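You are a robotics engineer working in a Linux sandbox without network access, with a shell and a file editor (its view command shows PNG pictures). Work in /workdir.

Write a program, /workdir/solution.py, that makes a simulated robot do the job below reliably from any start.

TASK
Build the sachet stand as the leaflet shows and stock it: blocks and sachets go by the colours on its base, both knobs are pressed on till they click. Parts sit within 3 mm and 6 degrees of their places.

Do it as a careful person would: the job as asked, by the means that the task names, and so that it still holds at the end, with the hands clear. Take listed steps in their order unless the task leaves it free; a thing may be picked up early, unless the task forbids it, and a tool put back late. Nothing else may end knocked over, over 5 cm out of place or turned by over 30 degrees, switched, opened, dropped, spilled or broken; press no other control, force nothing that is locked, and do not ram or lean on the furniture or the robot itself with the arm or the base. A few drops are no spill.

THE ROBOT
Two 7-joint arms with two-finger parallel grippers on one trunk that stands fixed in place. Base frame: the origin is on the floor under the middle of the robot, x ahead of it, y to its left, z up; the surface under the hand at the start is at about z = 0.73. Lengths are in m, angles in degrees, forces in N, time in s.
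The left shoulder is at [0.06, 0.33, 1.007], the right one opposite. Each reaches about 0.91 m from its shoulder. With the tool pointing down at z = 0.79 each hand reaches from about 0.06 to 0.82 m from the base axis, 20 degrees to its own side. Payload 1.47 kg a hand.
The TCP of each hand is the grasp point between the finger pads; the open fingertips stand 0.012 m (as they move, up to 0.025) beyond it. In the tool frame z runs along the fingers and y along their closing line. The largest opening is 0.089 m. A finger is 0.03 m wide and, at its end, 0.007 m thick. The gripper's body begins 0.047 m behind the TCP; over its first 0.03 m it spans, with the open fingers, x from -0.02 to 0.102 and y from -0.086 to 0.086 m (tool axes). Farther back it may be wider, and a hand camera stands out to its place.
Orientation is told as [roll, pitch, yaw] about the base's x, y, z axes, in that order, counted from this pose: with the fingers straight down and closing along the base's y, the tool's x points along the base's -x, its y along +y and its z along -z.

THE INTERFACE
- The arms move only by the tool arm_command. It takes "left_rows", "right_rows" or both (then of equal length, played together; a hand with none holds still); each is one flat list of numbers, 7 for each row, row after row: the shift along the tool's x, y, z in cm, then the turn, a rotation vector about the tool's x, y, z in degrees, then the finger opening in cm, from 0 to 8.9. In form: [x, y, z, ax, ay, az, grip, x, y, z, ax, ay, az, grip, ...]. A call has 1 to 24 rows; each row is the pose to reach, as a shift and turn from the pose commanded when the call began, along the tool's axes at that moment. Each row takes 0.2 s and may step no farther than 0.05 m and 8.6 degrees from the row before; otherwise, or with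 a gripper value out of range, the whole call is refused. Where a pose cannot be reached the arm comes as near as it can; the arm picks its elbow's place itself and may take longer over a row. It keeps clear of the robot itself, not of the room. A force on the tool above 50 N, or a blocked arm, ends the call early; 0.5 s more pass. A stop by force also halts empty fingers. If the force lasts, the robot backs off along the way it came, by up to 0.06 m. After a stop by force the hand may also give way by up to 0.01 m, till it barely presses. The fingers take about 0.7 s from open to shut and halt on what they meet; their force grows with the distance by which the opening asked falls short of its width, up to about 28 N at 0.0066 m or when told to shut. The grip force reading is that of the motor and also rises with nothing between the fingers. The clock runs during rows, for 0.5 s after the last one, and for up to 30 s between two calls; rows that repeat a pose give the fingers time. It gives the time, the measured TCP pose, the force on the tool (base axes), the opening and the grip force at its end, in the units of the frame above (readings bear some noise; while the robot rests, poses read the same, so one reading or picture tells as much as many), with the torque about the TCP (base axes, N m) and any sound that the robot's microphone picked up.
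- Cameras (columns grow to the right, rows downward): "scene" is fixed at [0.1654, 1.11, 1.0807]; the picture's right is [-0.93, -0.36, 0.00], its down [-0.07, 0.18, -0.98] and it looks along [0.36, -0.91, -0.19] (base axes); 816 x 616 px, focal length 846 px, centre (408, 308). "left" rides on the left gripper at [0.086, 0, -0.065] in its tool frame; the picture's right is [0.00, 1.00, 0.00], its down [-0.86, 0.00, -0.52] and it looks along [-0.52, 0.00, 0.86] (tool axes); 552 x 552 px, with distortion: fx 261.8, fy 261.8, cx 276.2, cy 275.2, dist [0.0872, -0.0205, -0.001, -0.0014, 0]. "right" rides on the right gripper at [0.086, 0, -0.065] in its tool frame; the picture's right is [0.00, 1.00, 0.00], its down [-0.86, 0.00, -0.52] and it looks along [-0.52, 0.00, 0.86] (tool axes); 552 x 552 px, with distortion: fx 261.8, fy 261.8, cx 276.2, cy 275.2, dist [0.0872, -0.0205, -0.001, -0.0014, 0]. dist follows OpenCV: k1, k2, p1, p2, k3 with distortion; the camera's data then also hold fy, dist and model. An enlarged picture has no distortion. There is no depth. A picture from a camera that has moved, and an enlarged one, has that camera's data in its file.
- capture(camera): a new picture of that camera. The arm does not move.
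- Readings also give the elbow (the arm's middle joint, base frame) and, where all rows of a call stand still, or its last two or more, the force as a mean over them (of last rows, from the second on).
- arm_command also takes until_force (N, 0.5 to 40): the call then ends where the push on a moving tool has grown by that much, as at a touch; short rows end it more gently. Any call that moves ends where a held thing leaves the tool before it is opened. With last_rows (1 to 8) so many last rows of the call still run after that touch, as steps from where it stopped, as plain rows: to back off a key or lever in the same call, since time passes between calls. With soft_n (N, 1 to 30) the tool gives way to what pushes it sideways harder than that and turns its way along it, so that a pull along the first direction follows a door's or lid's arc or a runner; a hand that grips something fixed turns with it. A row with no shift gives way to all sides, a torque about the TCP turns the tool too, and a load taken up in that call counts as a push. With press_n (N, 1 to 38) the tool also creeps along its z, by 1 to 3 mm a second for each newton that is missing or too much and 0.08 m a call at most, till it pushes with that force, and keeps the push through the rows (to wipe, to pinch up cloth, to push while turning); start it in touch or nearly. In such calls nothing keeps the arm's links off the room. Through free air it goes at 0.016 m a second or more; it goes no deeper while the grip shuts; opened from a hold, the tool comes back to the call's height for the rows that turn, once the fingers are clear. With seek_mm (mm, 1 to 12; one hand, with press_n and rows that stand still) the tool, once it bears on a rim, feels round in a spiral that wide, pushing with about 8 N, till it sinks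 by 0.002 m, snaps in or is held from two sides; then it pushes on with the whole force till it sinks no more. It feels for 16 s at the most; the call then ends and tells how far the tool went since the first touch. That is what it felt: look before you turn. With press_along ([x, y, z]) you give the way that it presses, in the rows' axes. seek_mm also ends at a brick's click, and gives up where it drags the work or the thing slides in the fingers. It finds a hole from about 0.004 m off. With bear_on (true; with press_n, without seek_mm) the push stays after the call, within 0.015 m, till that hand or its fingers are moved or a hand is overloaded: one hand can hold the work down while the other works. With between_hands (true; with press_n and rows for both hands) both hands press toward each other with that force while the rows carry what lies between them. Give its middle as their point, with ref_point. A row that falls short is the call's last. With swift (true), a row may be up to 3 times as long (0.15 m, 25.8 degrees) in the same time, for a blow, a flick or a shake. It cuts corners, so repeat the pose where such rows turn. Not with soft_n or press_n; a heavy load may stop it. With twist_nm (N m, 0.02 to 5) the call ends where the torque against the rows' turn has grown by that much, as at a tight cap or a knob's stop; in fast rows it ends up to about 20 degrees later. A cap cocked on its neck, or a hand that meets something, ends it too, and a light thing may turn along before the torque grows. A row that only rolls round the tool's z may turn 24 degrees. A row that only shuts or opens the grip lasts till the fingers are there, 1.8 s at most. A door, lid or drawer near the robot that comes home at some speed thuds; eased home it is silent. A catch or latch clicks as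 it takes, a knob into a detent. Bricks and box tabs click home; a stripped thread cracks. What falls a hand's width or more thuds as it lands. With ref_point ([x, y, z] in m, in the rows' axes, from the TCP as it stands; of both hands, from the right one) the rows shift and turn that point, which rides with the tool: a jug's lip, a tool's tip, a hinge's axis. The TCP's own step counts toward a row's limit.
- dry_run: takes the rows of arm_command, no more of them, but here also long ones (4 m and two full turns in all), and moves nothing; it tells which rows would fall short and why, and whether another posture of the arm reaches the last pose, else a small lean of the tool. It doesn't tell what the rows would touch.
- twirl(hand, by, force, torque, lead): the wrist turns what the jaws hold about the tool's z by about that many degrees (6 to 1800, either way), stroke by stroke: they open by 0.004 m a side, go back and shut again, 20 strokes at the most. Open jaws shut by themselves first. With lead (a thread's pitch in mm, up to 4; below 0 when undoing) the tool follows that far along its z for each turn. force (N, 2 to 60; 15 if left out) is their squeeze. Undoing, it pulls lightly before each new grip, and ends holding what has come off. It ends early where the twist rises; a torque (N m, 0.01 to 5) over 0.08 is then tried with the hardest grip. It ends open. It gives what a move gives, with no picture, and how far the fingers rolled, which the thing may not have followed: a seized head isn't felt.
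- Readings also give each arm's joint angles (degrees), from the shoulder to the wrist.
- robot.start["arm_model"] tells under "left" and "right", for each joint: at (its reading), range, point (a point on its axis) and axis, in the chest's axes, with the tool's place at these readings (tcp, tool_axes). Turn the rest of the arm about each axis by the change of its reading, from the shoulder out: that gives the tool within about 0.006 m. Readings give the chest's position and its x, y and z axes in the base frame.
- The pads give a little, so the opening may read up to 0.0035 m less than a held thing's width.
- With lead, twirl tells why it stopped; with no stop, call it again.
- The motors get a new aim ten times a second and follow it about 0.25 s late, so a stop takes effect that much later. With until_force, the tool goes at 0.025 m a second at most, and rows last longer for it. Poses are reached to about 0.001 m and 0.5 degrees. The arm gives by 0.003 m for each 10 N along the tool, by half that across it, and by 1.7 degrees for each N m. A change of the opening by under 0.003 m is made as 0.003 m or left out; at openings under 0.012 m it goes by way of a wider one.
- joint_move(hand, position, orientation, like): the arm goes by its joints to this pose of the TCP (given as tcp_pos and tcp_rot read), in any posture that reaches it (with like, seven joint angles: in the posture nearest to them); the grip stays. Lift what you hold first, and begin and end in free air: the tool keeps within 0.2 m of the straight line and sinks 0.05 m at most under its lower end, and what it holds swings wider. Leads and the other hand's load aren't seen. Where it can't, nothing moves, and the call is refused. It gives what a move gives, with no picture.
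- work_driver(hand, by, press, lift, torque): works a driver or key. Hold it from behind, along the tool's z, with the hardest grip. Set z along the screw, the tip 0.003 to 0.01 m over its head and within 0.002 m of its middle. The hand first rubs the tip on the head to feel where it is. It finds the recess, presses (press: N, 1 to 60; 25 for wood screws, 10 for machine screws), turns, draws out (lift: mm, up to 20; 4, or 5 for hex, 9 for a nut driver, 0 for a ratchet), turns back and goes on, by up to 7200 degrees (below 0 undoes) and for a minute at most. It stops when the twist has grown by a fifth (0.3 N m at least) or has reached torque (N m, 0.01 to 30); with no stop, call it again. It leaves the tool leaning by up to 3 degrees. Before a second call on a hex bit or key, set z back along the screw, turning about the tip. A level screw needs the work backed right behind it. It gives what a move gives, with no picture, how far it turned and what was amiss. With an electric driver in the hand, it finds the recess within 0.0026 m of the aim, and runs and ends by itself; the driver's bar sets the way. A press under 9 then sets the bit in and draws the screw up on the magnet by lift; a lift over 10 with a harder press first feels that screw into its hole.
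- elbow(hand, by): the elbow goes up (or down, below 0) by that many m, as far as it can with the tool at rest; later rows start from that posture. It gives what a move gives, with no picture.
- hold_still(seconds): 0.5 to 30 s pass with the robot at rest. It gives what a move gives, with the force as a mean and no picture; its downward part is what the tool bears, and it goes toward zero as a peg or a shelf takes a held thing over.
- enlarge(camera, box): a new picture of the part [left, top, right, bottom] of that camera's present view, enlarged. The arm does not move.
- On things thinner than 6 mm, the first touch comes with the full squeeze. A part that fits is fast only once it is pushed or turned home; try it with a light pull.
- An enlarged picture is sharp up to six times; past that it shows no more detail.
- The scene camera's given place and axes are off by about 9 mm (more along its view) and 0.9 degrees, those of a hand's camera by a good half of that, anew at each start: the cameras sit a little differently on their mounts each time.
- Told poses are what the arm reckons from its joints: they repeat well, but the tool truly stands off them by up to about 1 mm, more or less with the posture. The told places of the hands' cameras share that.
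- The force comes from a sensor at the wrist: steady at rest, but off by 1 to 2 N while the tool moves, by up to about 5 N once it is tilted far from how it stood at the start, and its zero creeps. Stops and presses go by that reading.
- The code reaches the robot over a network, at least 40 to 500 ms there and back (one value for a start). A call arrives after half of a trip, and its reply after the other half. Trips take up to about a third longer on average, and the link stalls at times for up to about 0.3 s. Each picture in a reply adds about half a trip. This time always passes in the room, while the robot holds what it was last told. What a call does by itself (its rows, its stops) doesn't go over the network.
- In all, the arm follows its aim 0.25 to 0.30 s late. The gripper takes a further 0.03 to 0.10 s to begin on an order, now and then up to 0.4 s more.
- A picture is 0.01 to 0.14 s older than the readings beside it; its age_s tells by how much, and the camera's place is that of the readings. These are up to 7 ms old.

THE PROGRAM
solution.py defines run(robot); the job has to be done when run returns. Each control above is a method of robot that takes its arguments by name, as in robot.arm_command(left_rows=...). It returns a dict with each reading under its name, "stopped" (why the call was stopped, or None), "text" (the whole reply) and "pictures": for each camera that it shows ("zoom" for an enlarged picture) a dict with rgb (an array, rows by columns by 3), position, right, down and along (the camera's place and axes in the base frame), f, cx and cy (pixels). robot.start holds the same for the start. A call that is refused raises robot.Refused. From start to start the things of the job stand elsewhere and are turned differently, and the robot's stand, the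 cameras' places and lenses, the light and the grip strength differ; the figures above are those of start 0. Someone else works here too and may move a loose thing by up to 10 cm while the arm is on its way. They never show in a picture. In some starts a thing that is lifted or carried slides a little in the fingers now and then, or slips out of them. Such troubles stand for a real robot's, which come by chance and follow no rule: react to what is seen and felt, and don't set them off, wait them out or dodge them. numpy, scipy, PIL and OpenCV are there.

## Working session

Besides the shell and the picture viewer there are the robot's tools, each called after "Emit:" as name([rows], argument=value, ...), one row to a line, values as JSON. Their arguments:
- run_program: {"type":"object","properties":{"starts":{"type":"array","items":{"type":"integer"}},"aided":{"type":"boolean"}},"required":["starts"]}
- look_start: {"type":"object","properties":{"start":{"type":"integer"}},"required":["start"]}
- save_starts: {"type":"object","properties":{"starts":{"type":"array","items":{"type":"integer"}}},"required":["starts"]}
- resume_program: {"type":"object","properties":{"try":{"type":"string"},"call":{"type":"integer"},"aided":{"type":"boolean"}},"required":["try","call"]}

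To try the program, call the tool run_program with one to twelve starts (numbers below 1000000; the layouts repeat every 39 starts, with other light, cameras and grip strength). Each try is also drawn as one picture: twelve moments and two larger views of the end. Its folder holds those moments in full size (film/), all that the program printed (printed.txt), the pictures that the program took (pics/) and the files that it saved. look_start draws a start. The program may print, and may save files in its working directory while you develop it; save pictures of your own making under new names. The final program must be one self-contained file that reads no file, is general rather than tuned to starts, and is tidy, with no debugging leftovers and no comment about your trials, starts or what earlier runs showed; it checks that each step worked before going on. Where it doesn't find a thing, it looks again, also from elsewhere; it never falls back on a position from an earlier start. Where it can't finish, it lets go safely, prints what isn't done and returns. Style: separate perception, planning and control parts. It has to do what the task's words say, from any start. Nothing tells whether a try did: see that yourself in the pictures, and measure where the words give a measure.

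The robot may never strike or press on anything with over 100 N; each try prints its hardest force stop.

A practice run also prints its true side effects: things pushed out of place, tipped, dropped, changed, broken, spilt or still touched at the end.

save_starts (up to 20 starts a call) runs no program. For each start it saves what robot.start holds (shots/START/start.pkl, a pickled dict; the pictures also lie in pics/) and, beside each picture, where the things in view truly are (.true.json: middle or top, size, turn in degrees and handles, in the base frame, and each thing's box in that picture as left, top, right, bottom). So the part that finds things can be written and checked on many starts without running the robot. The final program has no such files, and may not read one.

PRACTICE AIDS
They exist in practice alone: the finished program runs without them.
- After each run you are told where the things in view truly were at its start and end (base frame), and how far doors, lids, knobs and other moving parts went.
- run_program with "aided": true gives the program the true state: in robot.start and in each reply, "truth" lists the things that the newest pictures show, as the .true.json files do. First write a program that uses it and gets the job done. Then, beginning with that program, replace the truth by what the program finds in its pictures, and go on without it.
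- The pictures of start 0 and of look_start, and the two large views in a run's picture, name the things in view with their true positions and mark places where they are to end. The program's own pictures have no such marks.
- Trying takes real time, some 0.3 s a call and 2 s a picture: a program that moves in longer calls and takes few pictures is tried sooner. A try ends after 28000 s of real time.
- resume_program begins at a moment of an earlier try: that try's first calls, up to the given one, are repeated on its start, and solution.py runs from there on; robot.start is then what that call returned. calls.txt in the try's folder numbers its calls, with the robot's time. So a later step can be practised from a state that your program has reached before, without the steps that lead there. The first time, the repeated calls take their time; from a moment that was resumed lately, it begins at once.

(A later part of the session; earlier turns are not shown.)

```bash
cd /workdir; cat src/45_scene.py src/40_finding.py
```

```text
# ----------------------------------------------------------------------------
# Perception, part 4: the scene as it is believed to be, and bringing it up to date.
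# ----------------------------------------------------------------------------

ON_TABLE = (3, 3, 0.2, 0.05, 0.05, 3)
IN_RACK = (1.0, 0.6, 0.1, 2.0, 0.2, 0.7)
IN_FINGERS = (2.0, 0.8, 2.0, 0.5, 2.5, 0.5)
ANYHOW = (2, 2, 2, 3, 3, 3)
ROLLING = (5, 5, 5, 14, 14, 0)
SLIDES = ((0, 0), (-3, 0), (-9, 0), (4, 0), (9, 0), (16, 0), (4, 9), (4, -9))
SWINGS = tuple(itertools.product((-6, 2, 10), (-35, -26, -17, -9, 9, 17, 26, 35)))
STAND_ERROR = (1.5, 1.5, 0, 0, 0, 0.6)
ARM_ERROR = (1.0, 1.0, 1.0, 0.15, 0.15, 0.15)
MOUNT_ERROR = (5, 5, 5, 0.7, 0.7, 0.7)
CONTENTS = {PLATE_RACK: PLATE_SLOTS, SACHET_RACK: [(SACHET, T) for T in SACHET_SLOTS]}
SEEN = 0.45


def fit(views, bodies, spreads, searches=(), widths=(0.8, 0.4, 0.2)):
    """Fit the frames in spreads; each (frame, spans) of searches is first sought widely."""
    prepare(bodies, spreads)
    for frame, spans in searches:
        hunt(views, bodies, frame, spans)
        frame.prior = frame.T.copy()
    refine(views, bodies, widths)


def levelled(T):
    return pose((T[0, 3], T[1, 3], TABLE), heading(T))


def seen(body, least=SEEN):
    return body.seen >= 20 and body.support >= least


class Scene:
    def __init__(self):
        self.things, self.scenery = [], []
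        self.bare = np.zeros(GRID.shape[:2], bool)

    @property
    def bodies(self):
        return [t for t in self.things if not (t.lost and t.kind.grips)] + self.scenery

    def all(self, kind, colour=None):
        return [t for t in self.things if t.kind is kind and colour in (None, t.colour)]

    @property
    def base(self):
        return self.all(BASE)[0]

    def without(self, *things):
        return [b for b in self.bodies if b not in things]

    def over_bare_table(self, points):
        cells = np.rint((points[:, :2] - GRID[0, 0]) / CELL).astype(int).clip(0, np.array(self.bare.shape) - 1)
        return self.bare[tuple(cells.T)].all()

    def free_places(self, thing, radius, near, count):
        """Places of bare table with that much room for the thing, as close to near as may be."""
        roomy = CELL * ndimage.distance_transform_edt(self.bare)[::5, ::5] > radius
        points = np.c_[GRID[::5, ::5][roomy], np.full(roomy.sum(), TABLE + 4)]
        for body in self.without(thing):
            points = points[body.shape.distance(apply(inv(body.world), points)) > radius + 15]
        places = []
        while len(points) and len(places) < count:
            places.append(points[np.linalg.norm(points[:, :2] - near, axis=1).argmin()])
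            points = points[np.linalg.norm(points - places[-1], axis=1) > 70]
        return [shift(x, y, TABLE) for x, y, _ in places]

    def identify(self, views, kind, colour=None):
        """Find one more part of that kind standing on the table and add it to the scene; None if there is none."""
        room, tried, best = Room(self.bodies), [], (0.0, None)
        found = [s for view in views for s in sightings(view, kind, colour or kind.tint, 4)]
        for score, T in sorted(found, key=lambda s: -s[0]):
            if len(tried) == 6 or score < 0.12:
                break
            if any(gap(T, other)[0] < 8 for other in tried) or room.buries(apply(T, kind.shape.middle)):
                continue
            tried.append(T)
            for turn in (0, 180) if kind is PLATE_RACK else (0,):
                thing = Thing(kind, T @ pose(yaw=turn), colour=colour)
                group = [thing] + [Thing(k, slot, thing) for k, slot in CONTENTS.get(kind, ())]
                searches = [(thing, (reach, reach, 0, 0, 0, 4)) for reach in ((16, 5) if kind in CONTENTS else (9,))]
                fit(views, self.bodies + group, {thing: ON_TABLE}, searches, widths=(1.0, 0.5))
                support = sum(t.matched for t in group) / max(sum(t.seen for t in group), 40)
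                if support >= (0.55 if kind is PLATE_RACK else SEEN):
                    best = max(best, (support * (0.5 + score), group), key=lambda b: b[0])
        if best[1] is None:
            return None
        self.things += best[1]
        return best[1][0]

    def calibrate(self, views):
        """Find how the cameras sit on their mounts, from pictures of the base out of several directions."""
        base, mounts = self.base, list(dict.fromkeys(v.mount for v in views))
        wide = [v for v in views if v.focal[0] < 300]
        for view in wide:
            view.drift.T = np.eye(4)
        anchor = base.T.copy()
        for view in wide:
            base.T = anchor.copy()
            fit([view], [base], {base: ON_TABLE}, [(base, (22, 22, 10, 0, 0, 3))] * 2, widths=(1.0,))
            view.drift.T = inv(view.tool) @ anchor @ inv(base.T) @ view.tool
        base.T = anchor
        for widths in ((1.0, 0.6), (0.5, 0.3, 0.2)):
            prepare([base], {base: (20, 20, 0.4, 0.05, 0.05, 5)})
            for mount in mounts:
                mount.prior, mount.spread = np.eye(4), np.array(MOUNT_ERROR, float)
            for view in views:
                view.drift.prior, view.drift.spread = np.eye(4), np.array(ARM_ERROR) / 2
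            refine(wide if widths[0] == 1.0 else views, [base], widths)
        for mount in mounts:
            mount.loosen(FIXED)
        base.T = levelled(base.T)
        return seen(base)

    def locate(self, views, thing, reach=6.0):
        """Bring the pose of a part that waits on the table or in its rack up to date.  Tells whether it is there."""
        root, bodies = thing.chain[-1], self.bodies
        contents = [t for t in self.things if t.parent is root]
        before = {frame: frame.T.copy() for frame in [root, *contents]}
        footing = Frame(shift(*root.middle))
        root.attach(footing)
        prepare(bodies, {footing: ON_TABLE, **dict.fromkeys(contents, IN_RACK)})
        leaning = [t for t in contents if t.kind is SACHET]
        for sachet in leaning:
            sachet.sought = False
        hunt(views, bodies, footing, (reach, reach, 0, 0, 0, 4))
        footing.prior = footing.T.copy()
        for sachet in leaning:
            sachet.sought = True
            hunt(views, bodies, sachet, (1.5, 0.8, 0, 4.5, 0, 0), 2)
        refine(views, bodies)
        root.attach(None)
        if not seen(thing):
            for frame, T in before.items():
                frame.T = T
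        return seen(thing)

    def align(self, views):
        """Fit the racks and the base, and with them the drift of the arm in each of the views."""
        for rack in self.all(SACHET_RACK):
            self.locate(views, rack, 2)
        roots = [t for t in self.bodies if t in self.things and not t.kind.grips and not t.lost]
        prepare(self.bodies, {root: (0.5, 0.5, 0, 0, 0, 0.2) for root in roots})
        for view in views:
            view.drift.loosen(ARM_ERROR)
        refine(views, self.bodies, (1.0, 0.6, 0.3))
        for view in views:
            view.drift.loosen(FIXED)

    def plausible(self, views, thing, others):
        """Whether the thing may lie as it has been fitted: it shows, has its tint and is not sunk into anything."""
        plates = Room([t for t in others if t in self.things and not (t.kind.stands or thing.kind.stands)])
        return (seen(thing, 0.6) and plates.leeway([(thing.shape, np.eye(4))], thing.world, 1.0, -3.0) > -2.5
                and not Room(others).buries(thing.middle) and resemblance(views, thing, others) > 0.45)

    def finds(self, views, thing):
        """The poses in which the views show a lost thing, as (evidence, whether it is beyond doubt, pose)."""
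        wide, close = ([v for v in views if (v.focal[0] < 300) == is_wide] for is_wide in (True, False))
        self.align(close)
        group = [t for t in self.things if thing in t.chain]
        others, shape, was, parent = self.without(*group), thing.shape, thing.world, thing.parent
        starts = [T @ pose(yaw=180 * round(heading(inv(T) @ was) / 180)) for view in wide if thing.kind.stands
                  for _, T in sightings(view, thing.kind, thing.tint, 2)]
        if thing.kind.grips:
            starts += [T @ flip for T in fallen_poses(thing, close, others) for flip in (np.eye(4), upside_down(shape))]
        spans, results = np.array(ANYHOW if thing.kind.grips else (8, 8, 0, 0, 0, 3)), []
        if thing.kind is KNOB:
            starts, spans = starts + rolled_poses(thing, close, others, starts), np.array(ROLLING)
        for T in distinct([was, *starts], shape):
            centre = Frame(T @ shift(*shape.middle))
            thing.attach(centre, T)
            fit(close, others + group, {centre: spans}, [(centre, spans)], (0.8, 0.4))
            misses = sum(np.linalg.norm(thing.middle - place) < 25 for place in thing.missed_at)
            if misses < 3 and self.plausible(close, thing, others):
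                evidence = sum(2 * t.matched - t.seen for t in group) * 0.3 ** misses
                evidence *= 1 + 0.25 * right_way_up(close, thing, others + group)
                results.append((evidence, not thing.kind.grips or thing.support > 0.7 and not misses, thing.world))
        thing.attach(parent, was)
        return results

    def restore(self, thing, T):
        """Note that a lost thing has been found at T."""
        others = self.without(*(t for t in self.things if thing in t.chain))
        thing.attach(thing.parent if gap(T, thing.world)[0] < 4 else None, settled(thing.shape, T, Room(others)))
        thing.lost = False

    def read_colour(self, views, thing):
        """The colour of a sachet, from the upper part of its faces."""
        face = [(x, y, z) for x in range(-27, 28, 3) for y in (-4.5, 4.5) for z in range(46, 78, 3)]
        prepare(self.bodies, {})
        return colour_at(views, apply(thing.world, face), self.bodies)

    def read_dots(self, views):
        """The colours of the dots in the base's pockets."""
        prepare(self.bodies, {})
        dots = [np.vstack([circle(x, 0, r, POCKET_FLOOR, 8) for r in (3, 7)]) for x in POCKETS]
        return [colour_at(views, apply(self.base.world, dot), self.without(self.base)) for dot in dots]

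    def fit_stand(self, views, drift, mover, spread, starts, spans):
        """Fit the stand and the arms' drifts, and then whatever rides on the frame mover as well.

        The views of the watching arm place the stand; those of the working arm, whose drift is given, follow.
        """
        base, bodies = self.base, self.bodies
        frame = [t for t in self.things if t.parent is base and t.kind is not SACHET and t is not mover]
        prepare(bodies, {base: STAND_ERROR, mover: spread, **{t: t.kind.slack for t in frame}})
        for view in views:
            view.drift.prior, view.drift.spread = np.eye(4), np.array(ARM_ERROR)
        for thing in self.things:
            thing.sought = thing is base or thing in frame
            thing.prior = thing.home if thing in frame else thing.prior
        steady = [v for v in views if v.drift is not drift]
        hunt(steady, bodies, base, (4, 4, 0, 0, 0, 1), 2, pull=0.03)
        refine(steady, bodies, (0.8, 0.4))
        for board in (t for t in frame if t.kind is BOARD):
            hunt(steady, bodies, board, (0, 0, 0, 3, 0, 0), 2, pull=0.05, draws=300)
        hunt([v for v in views if v not in steady], bodies, drift, (4.5, 4.5, 2, 0, 0, 0), 2, pull=0.15)
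        refine(views, bodies, (0.6, 0.3))
        for thing in self.things:
            thing.sought |= mover in thing.chain
        hunt_from(views, bodies, mover, starts, spans)
        refine(views, bodies, (0.4, 0.2))

    def hold_search(self, load, moves):
        """How loose a held part's pose is, the starts from which to seek it after these moves, and how widely."""
        hold = load.parent
        down = -hold.world[2, :3] * [1, 0, 1]
        wobble = np.array((0, 0.2, 0, 1, 0, 1)) * (load.kind is SACHET)
        starts = [hold.T @ shift(*(slid * down)) @ pose(pitch=turn) for slid, turn in moves]
        return IN_FINGERS + 2.5 * wobble, starts, np.maximum((5, 1.5, 5, 0, 5, 0), 5 * wobble)

    def measure(self, views, load):
        """Fit the stand and the held part, which may have slid in the fingers.  Tells whether that shows."""
        for moves in (SLIDES, SWINGS):
            self.fit_stand(views, load.parent.parent, load.parent, *self.hold_search(load, moves))
            if load.support > 0.85:
                break
        return seen(load)

    def gauge(self, views, load):
        """Fit a part that is held in mid-air, and the drift of the arm that holds it.  Tells whether it shows."""
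        hold, drift = load.parent, load.parent.parent
        for moves in (SLIDES, SWINGS):
            spread, starts, spans = self.hold_search(load, moves)
            prepare(self.bodies, {hold: np.add(spread, (0, 0.5, 0, 1, 0, 1)), drift: ARM_ERROR})
            hunt_from(views, self.bodies, hold, starts, np.add(spans, (0, 0.5, 0, 2, 0, 2)))
            refine(views, self.bodies)
            if load.support > 0.85:
                break
        return seen(load)

    def inspect(self, views, drift, thing):
        """Fit a part that has been let go on the stand.  Tells whether it shows."""
        starts = [thing.T, raised(thing.T, thing.kind.entry)]
        self.fit_stand(views, drift, thing, (1, 1, 2, 2, 1, 1), starts, (2, 2, 4, 4, 2, 0))
        return seen(thing)
# ----------------------------------------------------------------------------
# Perception, part 2: finding parts on the table, and telling their colours.
# ----------------------------------------------------------------------------

CELL = 2.0
GRID = np.stack(np.meshgrid(np.arange(260, 1020, CELL), np.arange(-560, 560, CELL), indexing="ij"), axis=-1)


class Thing(Body):
    """A part of the kit, where it is believed to be."""

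    def __init__(self, kind, T, parent=None, colour=None):
        super().__init__(kind.shape, T, parent)
        self.kind, self.colour, self.home, self.lost, self.missed_at = kind, colour, None, False, ()

    def __str__(self):
        return f"{self.colour} {self.kind.name}" if self.colour else self.kind.name

    @property
    def tint(self):
        return self.colour or self.kind.tint


def tint_of(tone, table=0.0):
    return np.stack([tone[..., 0] - tone[..., 1], tone[..., 2] - tone[..., 1], tone[..., 1] - table], axis=-1)


def likeness(tint, name):
    """How much the tints look like the named one, from 0 to 1."""
    leeway = (0.35, 0.3, 1.5) if name in COLOURS else (0.14, 0.14, 0.5)
    return np.exp(-0.5 * (((tint - TINTS[name]) / leeway) ** 2).sum(-1))


def colour_at(views, points, bodies):
    """The kit colour that most of the visible points show, or None."""
    votes = np.zeros(len(COLOURS))
    for view in views:
        shown = points[view.shows(points, bodies)]
        if len(shown):
            tint = tint_of(lookup(view.tone, view.project(shown)[None])[0])[:, :2]
            keys = np.array([TINTS[c][:2] for c in COLOURS])
            votes += ((unit(tint) @ unit(keys).T > 0.9) & (tint @ unit(keys).T > 0.35)).sum(0)
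    return COLOURS[votes.argmax()] if votes.max() >= 5 and votes.max() > 0.7 * votes.sum() else None


def level(height):
    return np.dstack([GRID, np.full(GRID.shape[:2], TABLE + height)])


def cells_shown(view, height, bodies=()):
    coarse = level(height)[::4, ::4]
    shown = view.shows(coarse.reshape(-1, 3), bodies).reshape(coarse.shape[:2])
    return ndimage.binary_erosion(shown).repeat(4, 0).repeat(4, 1)


class Layer:
    """A picture laid flat on one level above the table, with the directions of its edges."""

    def __init__(self, view, height):
        self.shown = cells_shown(view, height)
        tone = lookup(view.tone, view.project(level(height)))
        wood = self.shown & (tone[..., 1] - tone[..., 2] > 0.15) & (tone[..., 0] > tone[..., 1] - 0.05)
        self.tint = tint_of(tone, np.median(tone[wood, 1]) if wood.any() else 4.7)
        on_table = ndimage.uniform_filter(wood.astype(float), 90) > 0.15 * ndimage.uniform_filter(self.shown * 1.0, 90)
        self.wood = wood
        self.shown &= on_table | (height == 0)
        slope = np.gradient(tone, axis=0) + 1j * np.gradient(tone, axis=1)
        doubled = (slope ** 2).mean(2)
        size = np.abs(doubled) + 1e-9
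        self.edges = (doubled / size * np.sqrt(size) / (np.sqrt(size) + 0.04) * self.shown).astype(np.complex64)

    def fit(self, points, tangents, yaws):
        """For each cell, how well the edges fit there at the best of the yaws, and that yaw."""
        size = [fft.next_fast_len(n + 70) for n in self.edges.shape]
        spectrum = fft.fft2(ndimage.gaussian_filter(self.edges, 0.7), size)
        lengthwise = np.abs(tangents[:, 0]) > np.abs(tangents[:, 1])
        weights = 1 / np.sqrt(np.where(lengthwise, lengthwise.sum(), (~lengthwise).sum()))
        weights /= weights.sum()
        best, which = np.full(self.edges.shape, -1.0), np.zeros(self.edges.shape)
        for yaw in yaws:
            turn = np.exp(1j * np.radians(yaw))
            at, way = (points @ [1, 1j, 0]) * turn / CELL, (tangents @ [1, 1j, 0]) * turn
            template = np.zeros(size, np.complex64)
            np.add.at(template, (np.rint(at.real).astype(int), np.rint(at.imag).astype(int)), -weights * way ** 2)
            score = fft.ifft2(spectrum * fft.fft2(template).conj()).real[:best.shape[0], :best.shape[1]]
            which[score > best] = yaw
            best = np.maximum(best, score)
        return best, which


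def sightings(view, kind, tint, count):
    """The likeliest poses of a part of that tint that stands on the table, as (score, pose)."""
    top = kind.shape.high[2]
    points, tangents = kind.shape.outline(1e4 * UP)
    uppermost = (np.abs(tangents[:, 2]) < 0.2) & (points[:, 2] > top - 1)
    points, tangents = points[uppermost], tangents[uppermost]
    reach = np.linalg.norm(points[:, :2], axis=1).max()
    layer = Layer(view, top)
    fit, yaw = layer.fit(points, tangents, [0] if kind is KNOB else np.arange(0, 180, np.degrees(5 / reach)))
    paint = ndimage.gaussian_filter(likeness(layer.tint, tint), np.ptp(points[:, :2], axis=0).min() / CELL / 4)
    score, found = fit * (0.15 + paint), []
    for _ in range(count):
        cell = np.unravel_index(score.argmax(), score.shape)
        found.append((score[cell], pose((*GRID[cell], TABLE), yaw[cell])))
        score[np.linalg.norm(GRID - GRID[cell], axis=-1) < 15] = 0
    return found


def bare_table(views, things):
    """The cells of the table on which nothing stands but the known things."""
    shown = strange = 0
    for view in views:
        layer = Layer(view, 0)
        behind = ndimage.binary_dilation(layer.shown & ~cells_shown(view, 0, things), iterations=4)
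        shown = shown + layer.shown
        strange = strange + (layer.shown & ~behind & ~(layer.wood & (likeness(layer.tint, "oak") > 0.2)))
    bare = ndimage.median_filter(strange < 0.4 * shown, 3)
    bare[:int(np.median(bare.argmax(0)[np.abs(GRID[0, :, 1]) < 300]))] = False
    return bare


def find_leaflet(views, base, things):
    """The room that the leaning leaflet behind the things takes up, or None if it does not show.

    Glare on the table looks like paper too, but not from all sides.
    """
    paper, wood = np.zeros((2, *GRID.shape[:2]), bool)
    for view in views:
        layer = Layer(view, 0)
        pale = (likeness(layer.tint, "paper") > 0.45) & (layer.tint[..., 2] > -0.12 - layer.tint[..., 1])
        paper |= layer.shown & pale
        wood |= layer.wood & ~pale
    paper &= ~wood & (GRID[..., 0] > base.T[0, 3] + 110)
    for low, high in Room(things).bounds:
        paper &= (GRID[..., 0] > high[0]) | (GRID[..., 1] < low[1] - 20) | (GRID[..., 1] > high[1] + 20)
    labels, count = ndimage.label(ndimage.binary_opening(paper, np.ones((3, 3))))
    sizes = ndimage.sum(paper, labels, range(1, count + 1))
    patch = np.isin(labels, 1 + np.flatnonzero(sizes > 600)) & (np.abs(GRID[..., 1] - base.T[1, 3]) < 380)
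    columns = np.flatnonzero(patch.any(0))
    if len(columns) < 30:
        return None
    x, y = GRID[patch.argmax(0)[columns], columns].T
    slopes = np.radians(np.arange(-25, 25.1, 1))
    ahead = x * np.cos(slopes)[:, None] + y * np.sin(slopes)[:, None]
    foot = np.percentile(ahead, 8, axis=1)
    best = (np.abs(ahead - foot[:, None]) < 4).sum(1).argmax()
    T = pose((0, 0, TABLE), np.degrees(slopes[best])) @ shift(foot[best])
    side = apply(inv(T), np.c_[x, y, x])[:, 1]
    profile, ends = ((0, 0), (0, 6), (165, 260), (260, 260), (260, 0)), (side.min() - 15, side.max() + 15)
    return Body(Shape([[(back, end, z) for back, z in profile for end in ends]]), T)
```

```bash
cd /workdir; cat src/56_grasps.py
```

```text
# ----------------------------------------------------------------------------
# Planning, part 3: how to hold a part, and how to pass it from hand to hand.
# ----------------------------------------------------------------------------

FAIR, LAST_RESORT = 14.0, 40.0
MEETING_PLACES = ((430, 0, 1030), (480, 0, 1100))


class Grasp:
    """A way to hold a part: the tool's pose in the part's frame, and what speaks against it."""

    def __init__(self, kind, T, width, bite, cost=0.0, style=None):
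        self.kind, self.T, self.width, self.bite, self.cost, self.style = kind, T, width, bite, cost, style

    def possible(self):
        """Whether the part fits under the gripper's body, between its links and between its open pads."""
        part = Room([Body(self.kind.shape, np.eye(4))])
        return all(part.clearance(gripper_shape(self.width + 8, pads), self.T, least) >= least
                   for pads, least in ((False, 5.9), (True, 1.5)))

    @property
    def pinch(self):
        """The frame, in the tool's, about which the part turns if it slips."""
        return shift(z=fingertip(self.width) - min(self.bite, 16) / 2)

    @property
    def shut(self):
        """The opening to ask for: a sachet's edges bear only a light squeeze."""
        return self.width - 4 if self.kind is SACHET and self.width > 10 else 0

    def backed_off(self, by):
        return self.T @ shift(z=-by)

    def opened(self, by):
        return min(self.width + by, FULLY_OPEN)


def pinched_section(shape, middle, axis, width, plane):
    """The points, in the plane midway between the pads, at which the pads would both bear."""
    reach = np.ceil(shape.radius) + 30
    cells = middle + np.mgrid[-reach:reach, -reach:reach].reshape(2, -1).T @ plane
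    cells = cells[((cells > shape.low - 0.1) & (cells < shape.high + 0.1)).all(1)]
    inner = width / 2 - 1 if width > 10 else 0
    return cells[np.all([(shape.distance(cells + side * inner * axis) < 0.05)
                         & (shape.distance(cells + side * (width / 2 + 1.5) * axis) > 0) for side in (1, -1)], axis=0)]


def blind(kind, T):
    """Whether the hand's camera sees neither end of a rail that is held at T."""
    x = apply(inv(T), kind.shape.corners)[:, 0]
    return kind is RAIL and x.min() < -50 and x.max() > 105


@functools.lru_cache(maxsize=None)
def grasps(kind):
    shape, found = kind.shape, []
    for axis, width, asides, bites, *height in kind.grips:
        axis = np.array(axis)
        top = np.array(ACROSS) if axis[2] else UP
        side = np.cross(top, axis)
        section = pinched_section(shape, np.array([0, 0, *(height or shape.middle[2:])]), axis, width, [side, top])
        centre = section.mean(0)
        angles = range(0, 360, 15) if axis[2] else [*range(-60, 65, 5), *range(75, 300, 15)]
        for angle, aside in itertools.product(np.radians(angles), {sign * a for a in asides for sign in (1, -1)}):
            z = np.sin(angle) * side - np.cos(angle) * top
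            x = np.cross(axis, z)
            strip = section[np.abs((section - centre) @ x - aside) < 15] - centre
            for bite in bites if len(strip) else ():
                tip = (strip @ z).min() + bite
                held = strip[(strip @ z < tip) & (strip @ z > tip - 40)]
                cost = 250 / len(held) + abs(held.mean(0) @ side) / 25 + 3 / bite
                for sign in (1, -1) if abs(held.mean(0) @ x - aside) < 11.5 else ():
                    T = shift(*(centre + aside * x + (tip - fingertip(width)) * z))
                    T[:3, :3] = np.c_[sign * x, sign * axis, z]
                    style = (width, bite, aside, round(angle / 0.5))
                    found.append(Grasp(kind, T, width, bite, cost + 1.5 * blind(kind, T), style))
    return found


def skewed(grasp, angle):
    """The grasp tipped about one fingertip, so that the other reaches deeper."""
    tip = shift(0, -np.copysign(grasp.width / 2, angle), fingertip(grasp.width))
    T = grasp.T @ tip @ pose(roll=angle) @ inv(tip)
    return Grasp(grasp.kind, T, grasp.width, grasp.bite, grasp.cost + abs(angle) / 10)


def makeshift_grasps(kind):
    """All grasps, and some that take a leaning part askew or barely reach it."""
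    edgewise = [g for g in grasps(kind) if g.width > 10 and g.bite < 10]
    return (grasps(kind) + [skewed(g, angle) for g in edgewise for angle in (-20, -10, 10, 20)]
            + [Grasp(kind, g.backed_off(2), g.width, g.bite - 2, g.cost + 3) for g in edgewise if g.bite < 4])


def touches(thing):
    """Ways to hold the shut fingertips just over the middle of a lying part, as Grasps of no width."""
    top = np.r_[thing.middle[:2], thing.corners[:, 2].max() + 4]
    tools = [tool_pose((0, 0, 0), yaw, pitch) for yaw in range(0, 360, 15) for pitch in range(-45, 46, 15)]
    return [Grasp(thing.kind, inv(thing.world) @ shift(*(top - lowest_tip(T))) @ T, 0, 0) for T in tools]


def strain(spare):
    """The cost of working with so little reach to spare."""
    return np.where(spare < 5, np.inf, (np.clip(70 - spare, 0, None) / 30) ** 2 + 25 / np.maximum(spare, 5))


class Site:
    """A pose at which a part is to be taken or let go, and which it leaves or reaches by rise, straight up or down."""

    TAKING = ((18, 0.0), (11, 0.4), (7, 1.5))
    LEAVING = ((12, 0.0), (7, 0.2))
    TOUCHING = ((0, 0.0),)

    def __init__(self, room, T, rise, openings, cost=0.0, drops=(0,)):
        self.room, self.T, self.rise, self.openings, self.cost, self.drops = room, T, rise, openings, cost, drops
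        self.fingers, self.arms = functools.cache(self.fingers), functools.cache(self.arms)

    def estimate(self, hand, tools):
        """The cost of the tilt and of the stretch, for each of the tool's poses in the part's frame."""
        spare = np.minimum(*(hand.arm.spare_reach(raised(self.T, up) @ tools) for up in (0, self.rise)))
        tilt = np.degrees(np.arccos(np.clip(-(self.T @ tools)[..., 2, 2], -1, 1)))
        return np.where(tilt < 63, self.cost + (tilt / 31) ** 2 + strain(spare), np.inf)

    def squeeze(self, opening, poses):
        """The cost of passing close by the things around."""
        least = 6.0
        for T in poses:
            least = self.room.leeway([(gripper_shape(opening), np.eye(4))], T, least, 0.7)
            if least < 0.4:
                return np.inf
        return ((6 - least) / 4) ** 2

    def fingers(self, grasp):
        """The cost of finding room for the fingers, their best opening, and how far above the site they let go."""
        for drop in self.drops if grasp.possible else ():
            T = raised(self.T, drop)
            shut = self.squeeze(grasp.width, [raised(T, up) @ grasp.T for up in np.linspace(0, self.rise, 4)])
            way = [T @ grasp.backed_off(by) for by in np.linspace(0, grasp.bite + 12, 4)]
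            best = (np.inf, 0)
            for extra, cost in self.openings if np.isfinite(shut) else ():
                if best[0] > max(cost, shut):
                    best = min(best, (cost + max(shut, self.squeeze(grasp.opened(extra), way)), grasp.opened(extra)))
            if np.isfinite(best[0]):
                return best[0] + drop / 8, best[1], drop
        return np.inf, None, 0

    def arms(self, hand, grasp):
        """The cost of coming near the joints' ends; infinite where the arm cannot do it."""
        arm, T = hand.arm, self.T @ grasp.T
        partner = Room([Body(gripper_shape(FULLY_OPEN), hand.partner.berth)])
        if partner.clearance(gripper_shape(FULLY_OPEN), raised(T, 80), 40) < 40 or not self.room.spares(arm, T):
            return np.inf
        joints = arm.easy_posture(T)
        if joints is None or arm.follow(joints, [raised(T, self.rise)])[1] < 6:
            return np.inf
        return max(0.0, abs(joints[6]) - 110) / 40


def taken_at(thing):
    """The pose in which the closing fingers leave a part: one that leans in its rack is set upright."""
    return thing.world if thing.parent is None else upright(thing.world, thing.shape.high[2] - 15)


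def lift_for(kind):
    return max(20.0, kind.entry + 4)


def sources(room, thing):
    """The sites at which the thing may be taken; a sachet may be tipped a little in its slot."""
    tips = (0, -3, 3) if thing.kind is SACHET and thing.parent else (0,)
    return [Site(room, taken_at(thing) @ shift(z=26) @ pose(roll=tip) @ shift(z=-26), lift_for(thing.kind), Site.TAKING,
                 2.0 * bool(tip)) for tip in tips]


def seats(room, kind, T):
    """The sites at which a part may be let go on the stand; a rail slides the last bit by itself."""
    return [Site(room, T @ pose(yaw=turn), kind.entry + 8, Site.LEAVING, drops=(0, 3, 7) if kind is RAIL else (0,))
            for turn in kind.turns]


class Plan:
    """How one hand holds a part, and the sites at which it takes it or lets it go."""

    def __init__(self, hand, grasp, sites, cost):
        self.hand, self.grasp, self.sites, self.cost = hand, grasp, sites, cost


def plans(hands, options, *choices, shunned=(), limit=FAIR, varied=False):
    """Yield the Plans that hold a part in one of these ways at one site out of each choice, the cheapest first.

    The hands and orientations in shunned cost more; with varied, each hand comes with each style of grasp only once.
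    """
    tools, queue, styles = np.array([g.T for g in options]), [], set()
    for hand in hands:
        own = np.array([g.cost for g in options])
        for T in (T for other, T in shunned if other is hand):
            own += 1.5 * (np.einsum("nij,ij->n", tools[:, :3, :3], T[:3, :3]) > 2.9)
        estimates = {site: site.estimate(hand, tools) for choice in choices for site in choice}
        for sites in itertools.product(*choices):
            total = own + sum(estimates[site] for site in sites)
            queue += [(total[k], hand, options[k], sites) for k in np.flatnonzero(total < limit)]
    queue = [(cost, 0, k, *rest) for k, (cost, *rest) in enumerate(queue)]
    heapq.heapify(queue)
    while queue:
        cost, stage, k, hand, grasp, sites = heapq.heappop(queue)
        if varied and (hand, grasp.style) in styles:
            continue
        if stage == 2 * len(sites):
            styles.add((hand, grasp.style))
            yield Plan(hand, grasp, sites, cost)
            continue
        site = sites[stage % len(sites)]
        cost += site.fingers(grasp)[0] if stage < len(sites) else site.arms(hand, grasp)
        if cost < limit:
            heapq.heappush(queue, (cost, stage + 1, k, hand, grasp, sites))


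def slides(scene, room, thing):
    """The poses to which a part on the table can slide without pushing anything, the roomiest and nearest first."""
    pieces, found = [(thing.shape, np.eye(4))], []
    least = room.leeway(pieces, thing.world, 3.0, -5.0) - 1
    for length, yaw in itertools.product((15, 30, 60, 100), range(0, 360, 30)):
        path = line(thing.world, pose(yaw=yaw) @ shift(length) @ pose(yaw=-yaw) @ thing.world, 5)
        if room.free(pieces, path, least, -5.0) and scene.over_bare_table(apply(path[-1], thing.shape.corners)):
            found.append((length / 10 + path[-1][0, 3] / 20 - room.leeway(pieces, path[-1], 25.0, -5.0), path[-1]))
    return [T for _, T in sorted(found, key=lambda f: f[0])]


def drag_plan(scene, hands, thing):
    """A Plan to slide a part that no fingers can get around to where they can, or None."""
    room = Room(scene.without(thing))

    def can_take(T):
        return next(plans(hands, grasps(thing.kind), [Site(room, T, lift_for(thing.kind), Site.TAKING)]), None)

    if thing.parent or thing.corners[:, 2].min() > TABLE + 3 or can_take(thing.world):
        return None
    places = itertools.islice(filter(can_take, slides(scene, room, thing)[:12]), 3)
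    start, *ends = (Site(room, T, 20, Site.TOUCHING) for T in (thing.world, *places))
    return next(plans(hands, touches(thing), [start], ends, limit=LAST_RESORT), None)


def elbow_room(given, taken):
    """How far the grippers keep apart, up to 8, while one hand comes and takes a part and the other goes."""
    least = 8.0
    for still, moving in ((given, taken), (taken, given)):
        other = Room([Body(gripper_shape(still.width), still.T)])
        for opening, by in [(moving.width, 0), *((moving.opened(14), by) for by in (0, 15, 40))]:
            least = other.clearance(gripper_shape(opening), moving.backed_off(by), least) if least > 0 else least
    return least


def takers(given, options):
    """Yield the options that leave the two grippers room, each with the cost of their closeness."""
    other, back = gripper_shape(given.width), inv(given.T)
    for start in range(0, len(options), 200):
        batch = options[start:start + 200]
        corners = np.array([apply(back @ g.T, np.resize(gripper_shape(g.width).corners, (96, 3))) for g in batch])
        apart = other.distances(corners.reshape(-1, 3), 2.0).reshape(len(batch), -1).min(1) >= 1.9
        for taken in itertools.compress(batch, apart):
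            if taken.possible and (room := elbow_room(given, taken)) >= 1.9:
                yield taken, (8 - room) ** 2 / 12


def meetings(room, giver, given, taken):
    """Yield poses of the part in mid-air at which both hands can hold it, each from its own side."""
    holds = {giver: given, giver.partner: taken}
    left, right = (holds[hand].T for hand in sorted(holds, key=lambda hand: -hand.arm.shoulder[1]))
    y = unit(apply(left, -200 * UP) - apply(right, -200 * UP))
    ahead = left[:3, 2] + right[:3, 2] + 0.01 * left[:3, 0] + 0.003 * left[:3, 1]
    x = unit(ahead - (ahead @ y) * y)
    between = shift(*(left[:3, 3] + right[:3, 3]) / 2)
    between[:3, :3] = np.c_[x, y, np.cross(x, y)]
    pitches = (60, 30, 90, 0) + ((120, -30, 150, -60, 180, -90, 210, -120) if np.linalg.norm(ahead) < 0.7 else ())
    for place, pitch in itertools.product(MEETING_PLACES, pitches):
        T = pose(place, pitch=pitch) @ inv(between)
        pieces = [(given.kind.shape, np.eye(4)), *((gripper_shape(g.width), g.T) for g in holds.values())]
        if room.free(pieces, [T], 40) and all(
                room.spares(hand.arm, T @ g.T) and hand.arm.easy_posture(T @ g.backed_off(by), 15) is not None
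                for hand, g in holds.items() for by in (0, g.bite + 50)):
            yield T


class Passing:
    """Plans how a part gets to one of the goals by way of the other hand."""

    def __init__(self, room, hands, kind, goals):
        self.room, self.goals = room, goals
        self.any = sorted(grasps(kind), key=lambda g: g.cost)
        own, tools = np.array([g.cost for g in self.any]), np.array([g.T for g in self.any])
        costs = {hand: own + np.min([site.estimate(hand, tools) for site in goals], axis=0) for hand in hands}
        self.final = {hand: [self.any[k] for k in np.argsort(cost) if cost[k] < FAIR] for hand, cost in costs.items()}

    def offers(self, giver, given, twice):
        """Yield (cost, the other hand's grasp, the meeting place); with twice that hand has to give the part back."""
        taker = giver.partner
        options, count = (self.any, 8) if twice else (self.final[taker], 150)
        for taken, cost in itertools.islice(takers(given, options), count):
            if twice:
                onward = next((taken.cost + back[0] for back in self.offers(taker, taken, False)), None)
            else:
                onward = next((plan.cost for plan in plans([taker], [taken], self.goals)), None)
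            for T in itertools.islice(meetings(self.room, giver, given, taken), onward is not None):
                yield cost + onward, taken, T

    def best(self, holds):
        """The best of the Plans to begin with, the other hand's grasp and the meeting place; or None."""
        holds = list(itertools.islice(holds, 150))
        for twice, count in ((False, 150), (True, 20)):
            least, best = np.inf, None
            for hold in holds[:count]:
                offers = self.offers(hold.hand, hold.grasp, twice) if hold.cost + 1 < least else ()
                for cost, taken, T in itertools.islice(offers, 5):
                    if hold.cost + cost < least:
                        least, best = hold.cost + cost, (hold, taken, T)
            if best:
                return best
        return None


def hover(hand, site):
    """The tool's pose with its load well above a seat."""
    return hand.arm.pulled_in(hand.pose_for(raised(site.T, hand.load.kind.entry + HOVER)), 8)


def resting_poses(scene, hand):
    """Yield tool poses that hold the load just over bare table, where it cannot topple off; the roomiest first."""
    thing, room = hand.load, Room(scene.without(hand.load))
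    held = inv(hand.T) @ thing.world
    places = scene.free_places(thing, 45, (scene.base.middle[0] - 40, 120 * outward(hand.arm)), 20)
    for margin, place, turn in itertools.product((45, 15), places, range(0, 360, 45)):
        T = tool_pose((0, 0, 0), heading(hand.T @ TOOL_DOWN) + turn)
        corners = apply(T @ held, thing.shape.corners)
        low, high = corners.min(0), corners.max(0)
        T = place @ shift(*-(low + high)[:2] / 2, 10 - low[2]) @ T
        fall = (high[2] - low[2] + 30) * (T @ held)[:2, 1]
        toppled = [shift(*share * fall) @ T @ held for share in (-1, -0.5, 0, 0.5, 1)]
        if (all(scene.over_bare_table(apply(X, thing.shape.corners)) for X in toppled)
                and room.free(hand.pieces, [T], margin) and hand.arm.easy_posture(T) is not None
                and (margin < 45 or room.free([(thing.shape, np.eye(4))], toppled[1:4], 15))):
            yield T
```

```bash
cd /workdir; for s in 89 93 94 97; do echo "== $s"; cat runs/045_start$s/printed.txt | tail -3; grep -n "does not\|not between\|slipped\|not where\|has turned\|has slid\|caught" runs/045_start$s/log.txt | cut -c1-120; done
```

```text
== 89
the red block was not between the fingers; END calls 518 sim 932.8 real 1207 waiting 662 | fitted 17
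38:the red block was not between the fingers
== 93
the side rail slipped out of the fingers; the knob does not go in; END calls 552 sim 836.7 real 1121 waiting 675 | fitted 17
257:the side rail slipped out of the fingers
340:the knob does not go in
== 94
the end board slipped out of the fingers; the side rail slipped out of the fingers; the side rail was not between the fingers; the side rail is not where it was; END calls 627 sim 1241.1 real 1279 waiting 789 | fitted 17
201:the end board slipped out of the fingers
259:the side rail slipped out of the fingers
290:the side rail was not between the fingers
298:the side rail is not where it was
== 97
the knob is not where it was; the sign does not sit right; END calls 554 sim 882.2 real 1148 waiting 666 | fitted 17
290:the knob is not where it was
364:the sign does not sit right
```

```bash
cd /workdir; sed -n 25,50p runs/045_start89/log.txt | cut -c1-200; echo ....; sed -n 318,352p runs/045_start93/log.txt | cut -c1-170
```

```text
      miss (-0.2 0.6 9.2 | 0.1 0.1 -0.3) hold (0.4 -0.5 0.8 | -0.0 0.0 0.1) drift (-0.3 -0.3 0.8 | 0.1 -0.1 0.0) (-0.3 0.3 -0.4 | -0.0 0.0 -0.1) base (625.1 104.6 730.0 | -0.0 -0.0 85.7)
   #50 111s r [621.6  37.1 770.2] F [-0.3, -0.3, 0.5] w 0.074 STOP 13  
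      low (0.6 0.3 0.1 | 0.1 0.0 0.1)
   fit_055_inspect 0.4s base:978/0.83 blue_block:962/0.96 True
      at (620.6 38.8 741.1 | -0.1 0.0 -4.1) in parent (-65.9 -0.5 11.1 | -0.1 0.1 -89.8)
fitted: blue block
== #55 114s red block right tilt 15 w74 bite 26 at (0 3 31) z(-0.00 -0.26 -0.97) open 89 cost 1.9 sites 2 (1.7s)
   fit_059_locate 0.1s red_block:343/1.00 True
      at (444.3 -96.8 730.4 | -0.0 -0.0 62.8) in parent 
   fit_061_locate 0.1s red_block:363/1.00 True
      at (444.3 -96.6 730.6 | -0.0 -0.0 62.8) in parent 
   #62 130s r [440.9 -95.5 761.3] F [0.0, -0.1, -0.1] w 0.0888  
   #63 shut w 0.0 f 23.0 F [-0.1 -0.2 -0.1]
the red block was not between the fingers
-- #65 135s search red block from [444.27 -96.62 748.59] (0.0s)
   fit_082_finds 17.9s  ['1739 True (530.6 -73.5 730.2 | 0.1 0.1 61.0)', '1052 True (530.7 -73.5 766.4 | 155.1 91.2 0.0)']
== #82 153s red block right tilt 20 w74 bite 26 at (0 5 32) z(-0.00 -0.34 -0.94) open 89 cost 2.2 sites 2 (3.7s)
   fit_084_locate 0.2s red_block:363/1.00 True
      at (531.0 -74.3 730.5 | -0.0 0.0 60.8) in parent 
   fit_086_locate 0.0s red_block:363/1.00 True
      at (531.4 -74.3 730.7 | 0.0 0.0 60.8) in parent 
   #87 173s r [526.8 -71.5 762.8] F [-0.2, -0.2, -0.2] w 0.0888  
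   #88 shut w 74.0 f 28.5 F [-0.3 -0.4  0. ]
   #89 176s r [526.7 -72.  782.5] F [0.0, -0.4, -0.8] w 0.074  
-- #89 176s insert right tilt 20 open/drop (86, 0) cost 1.0 (0.3s)
   fit_095_measure 3.0s base:757/0.81 red_block:961/0.92 blue_block:421/0.96 True
....
-- #433 691s insert right tilt 20 open/drop (38, 0) cost 1.0 (0.2s)
   fit_437_measure 2.3s base:280/0.80 end_board:256/0.85 end_board:279/0.81 side_rail:65/0.92 side_rail:318/0.80 red_block:22/1.00 green_block:18/0.89 blue_block:19/1.00 
      miss (-1.1 0.3 39.8 | -0.3 0.5 0.0) hold (-0.0 0.8 0.1 | 0.0 -0.3 0.0) drift (-0.5 -0.1 -0.9 | 0.0 0.0 0.0) (-1.2 0.6 -0.5 | 0.1 0.1 -0.2) base (601.6 -107.7 730.0 
   #438 697s r [ 623.4 -209.9  933.3] F [0.1, -0.1, -0.3] w 0.026  
   fit_442_measure 4.1s base:298/0.81 end_board:256/0.85 end_board:309/0.85 side_rail:65/0.85 side_rail:318/0.82 red_block:28/0.96 green_block:18/0.89 blue_block:55/0.78 
      miss (-0.2 0.3 19.8 | -0.2 -0.4 -0.0) hold (0.4 0.9 -0.2 | -0.1 0.1 -0.0) drift (-0.9 -0.4 -1.0 | 0.0 -0.1 -0.0) (-1.3 0.7 -0.4 | 0.1 0.1 -0.2) base (602.0 -107.7 7
   #443 703s r [ 624.1 -210.5  915.9] F [-0.3, 0.1, 0.6] w 0.026 STOP 16  
      low (0.4 -0.4 2.4 | -0.1 -0.3 0.1)
   fit_446_measure 3.7s base:284/0.80 end_board:256/0.84 end_board:223/0.79 side_rail:65/0.91 side_rail:316/0.76 red_block:22/1.00 green_block:17/0.94 blue_block:24/0.79 
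      miss (3.1 -1.2 -0.1 | -0.2 0.6 0.0) hold (-0.6 0.8 0.6 | -0.0 -0.8 0.0) drift (-0.0 0.5 0.9 | -0.0 0.0 0.0) (-0.4 0.1 -1.2 | 0.2 0.1 -0.2) base (599.9 -107.4 730.0 
   fit_451_measure 2.4s base:298/0.81 end_board:256/0.86 end_board:311/0.82 side_rail:65/0.86 side_rail:317/0.79 red_block:30/0.97 green_block:18/0.89 blue_block:44/0.82 
      miss (-0.2 1.0 21.5 | 0.1 -0.5 0.0) hold (0.2 0.9 -0.1 | 0.1 -0.2 0.0) drift (-1.1 -0.5 -1.2 | -0.0 -0.1 -0.0) (-1.2 0.5 -0.7 | 0.1 0.1 -0.2) base (601.6 -107.6 730
   #452 713s r [ 624.2 -210.5  915.8] F [0.1, 0.1, 0.4] w 0.026 STOP 16  
      low (0.4 0.1 2.0 | -0.0 -0.0 0.0)
   fit_455_measure 2.6s base:286/0.78 end_board:256/0.85 end_board:224/0.80 side_rail:65/0.91 side_rail:316/0.84 red_block:22/1.00 green_block:17/1.00 blue_block:24/0.79 
      miss (1.7 -2.4 -0.4 | 0.3 3.1 -0.0) hold (-2.0 0.6 1.8 | 0.4 -3.4 0.2) drift (0.3 0.8 0.2 | -0.0 0.0 -0.0) (-0.1 0.2 -1.4 | 0.2 0.1 -0.2) base (599.6 -106.9 730.0 |
   fit_460_measure 4.1s base:301/0.78 end_board:256/0.85 end_board:307/0.81 side_rail:65/0.92 side_rail:318/0.80 red_block:32/0.97 green_block:18/0.89 blue_block:44/0.86 
      miss (0.4 1.0 22.9 | -0.1 -3.7 -0.0) hold (0.5 0.8 -0.3 | 0.2 0.2 0.1) drift (-1.2 -0.5 -1.1 | 0.0 -0.1 -0.0) (-1.1 0.6 -0.6 | 0.1 0.1 -0.2) base (601.5 -107.5 730.
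   #461 723s r [ 624.  -210.8  915.8] F [0.1, 0.0, 0.5] w 0.026 STOP 17  
      low (-0.1 -0.5 2.4 | 0.0 0.2 -0.1)
   fit_464_measure 3.8s base:284/0.77 end_board:256/0.82 end_board:222/0.79 side_rail:65/0.86 side_rail:318/0.81 red_block:22/1.00 green_block:18/0.94 blue_block:25/0.76 
      miss (2.7 -1.6 -0.4 | -0.1 1.3 0.0) hold (-0.8 0.8 0.8 | 0.1 -1.0 0.0) drift (-0.1 0.5 0.9 | -0.0 0.0 -0.0) (-0.4 0.2 -1.2 | 0.2 0.1 -0.2) base (599.8 -107.3 730.0 
the knob does not go in
-- #466 729s insert right tilt 21 open/drop (38, 0) cost 0.9 (0.2s)
   fit_470_measure 3.5s base:280/0.80 end_board:256/0.87 end_board:280/0.78 side_rail:65/0.89 side_rail:318/0.81 red_block:22/1.00 green_block:18/0.89 blue_block:19/1.00 
      miss (-1.8 -0.2 42.2 | 0.1 -0.9 0.0) hold (-0.1 0.8 0.1 | 0.3 -0.3 0.1) drift (-0.6 0.4 -1.2 | 0.0 -0.0 0.0) (-1.0 0.5 -0.8 | 0.2 0.1 -0.3) base (600.8 -107.4 730.0
   #471 735s r [ 622.5 -212.5  933.2] F [0.1, 0.1, -0.4] w 0.026  
   fit_475_measure 1.2s base:360/0.82 end_board:256/0.85 end_board:343/0.86 side_rail:137/0.91 side_rail:320/0.84 red_block:82/0.98 green_block:18/0.89 blue_block:104/0.9
      miss (-0.7 -0.6 19.8 | -0.0 -0.2 -0.0) hold (0.0 0.8 0.0 | 0.1 -0.3 0.1) drift (-0.9 0.2 -1.0 | -0.0 0.0 -0.0) (-1.3 0.7 -0.6 | 0.2 0.1 -0.2) base (601.4 -107.6 730
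   #476 740s r [ 623.8 -212.2  916. ] F [0.1, 0.1, 0.4] w 0.026 STOP 16  
      low (0.5 0.2 2.6 | 0.0 -0.1 -0.0)
   fit_479_measure 2.4s base:280/0.80 end_board:256/0.84 end_board:220/0.79 side_rail:65/0.91 side_rail:319/0.82 red_block:22/1.00 green_block:18/0.89 blue_block:19/0.95 
      miss (-0.2 -0.2 2.0 | -0.3 0.4 0.0) hold (0.0 0.8 0.0 | -0.1 -0.8 -0.0) drift (-0.7 0.3 -0.9 | -0.0 -0.0 0.0) (-1.3 0.7 -0.6 | 0.1 0.1 -0.3) base (601.7 -107.5 730.
   fit_484_inspect 1.9s base:313/0.81 end_board:256/0.85 end_board:260/0.84 side_rail:65/0.89 side_rail:351/0.87 red_block:21/1.00 green_block:18/1.00 blue_block:33/0.97 
      at (620.2 -211.9 885.0 | 0.3 0.3 -19.5) in parent (-105.9 0.5 155.0 | 0.5 -0.1 -119.8)
```

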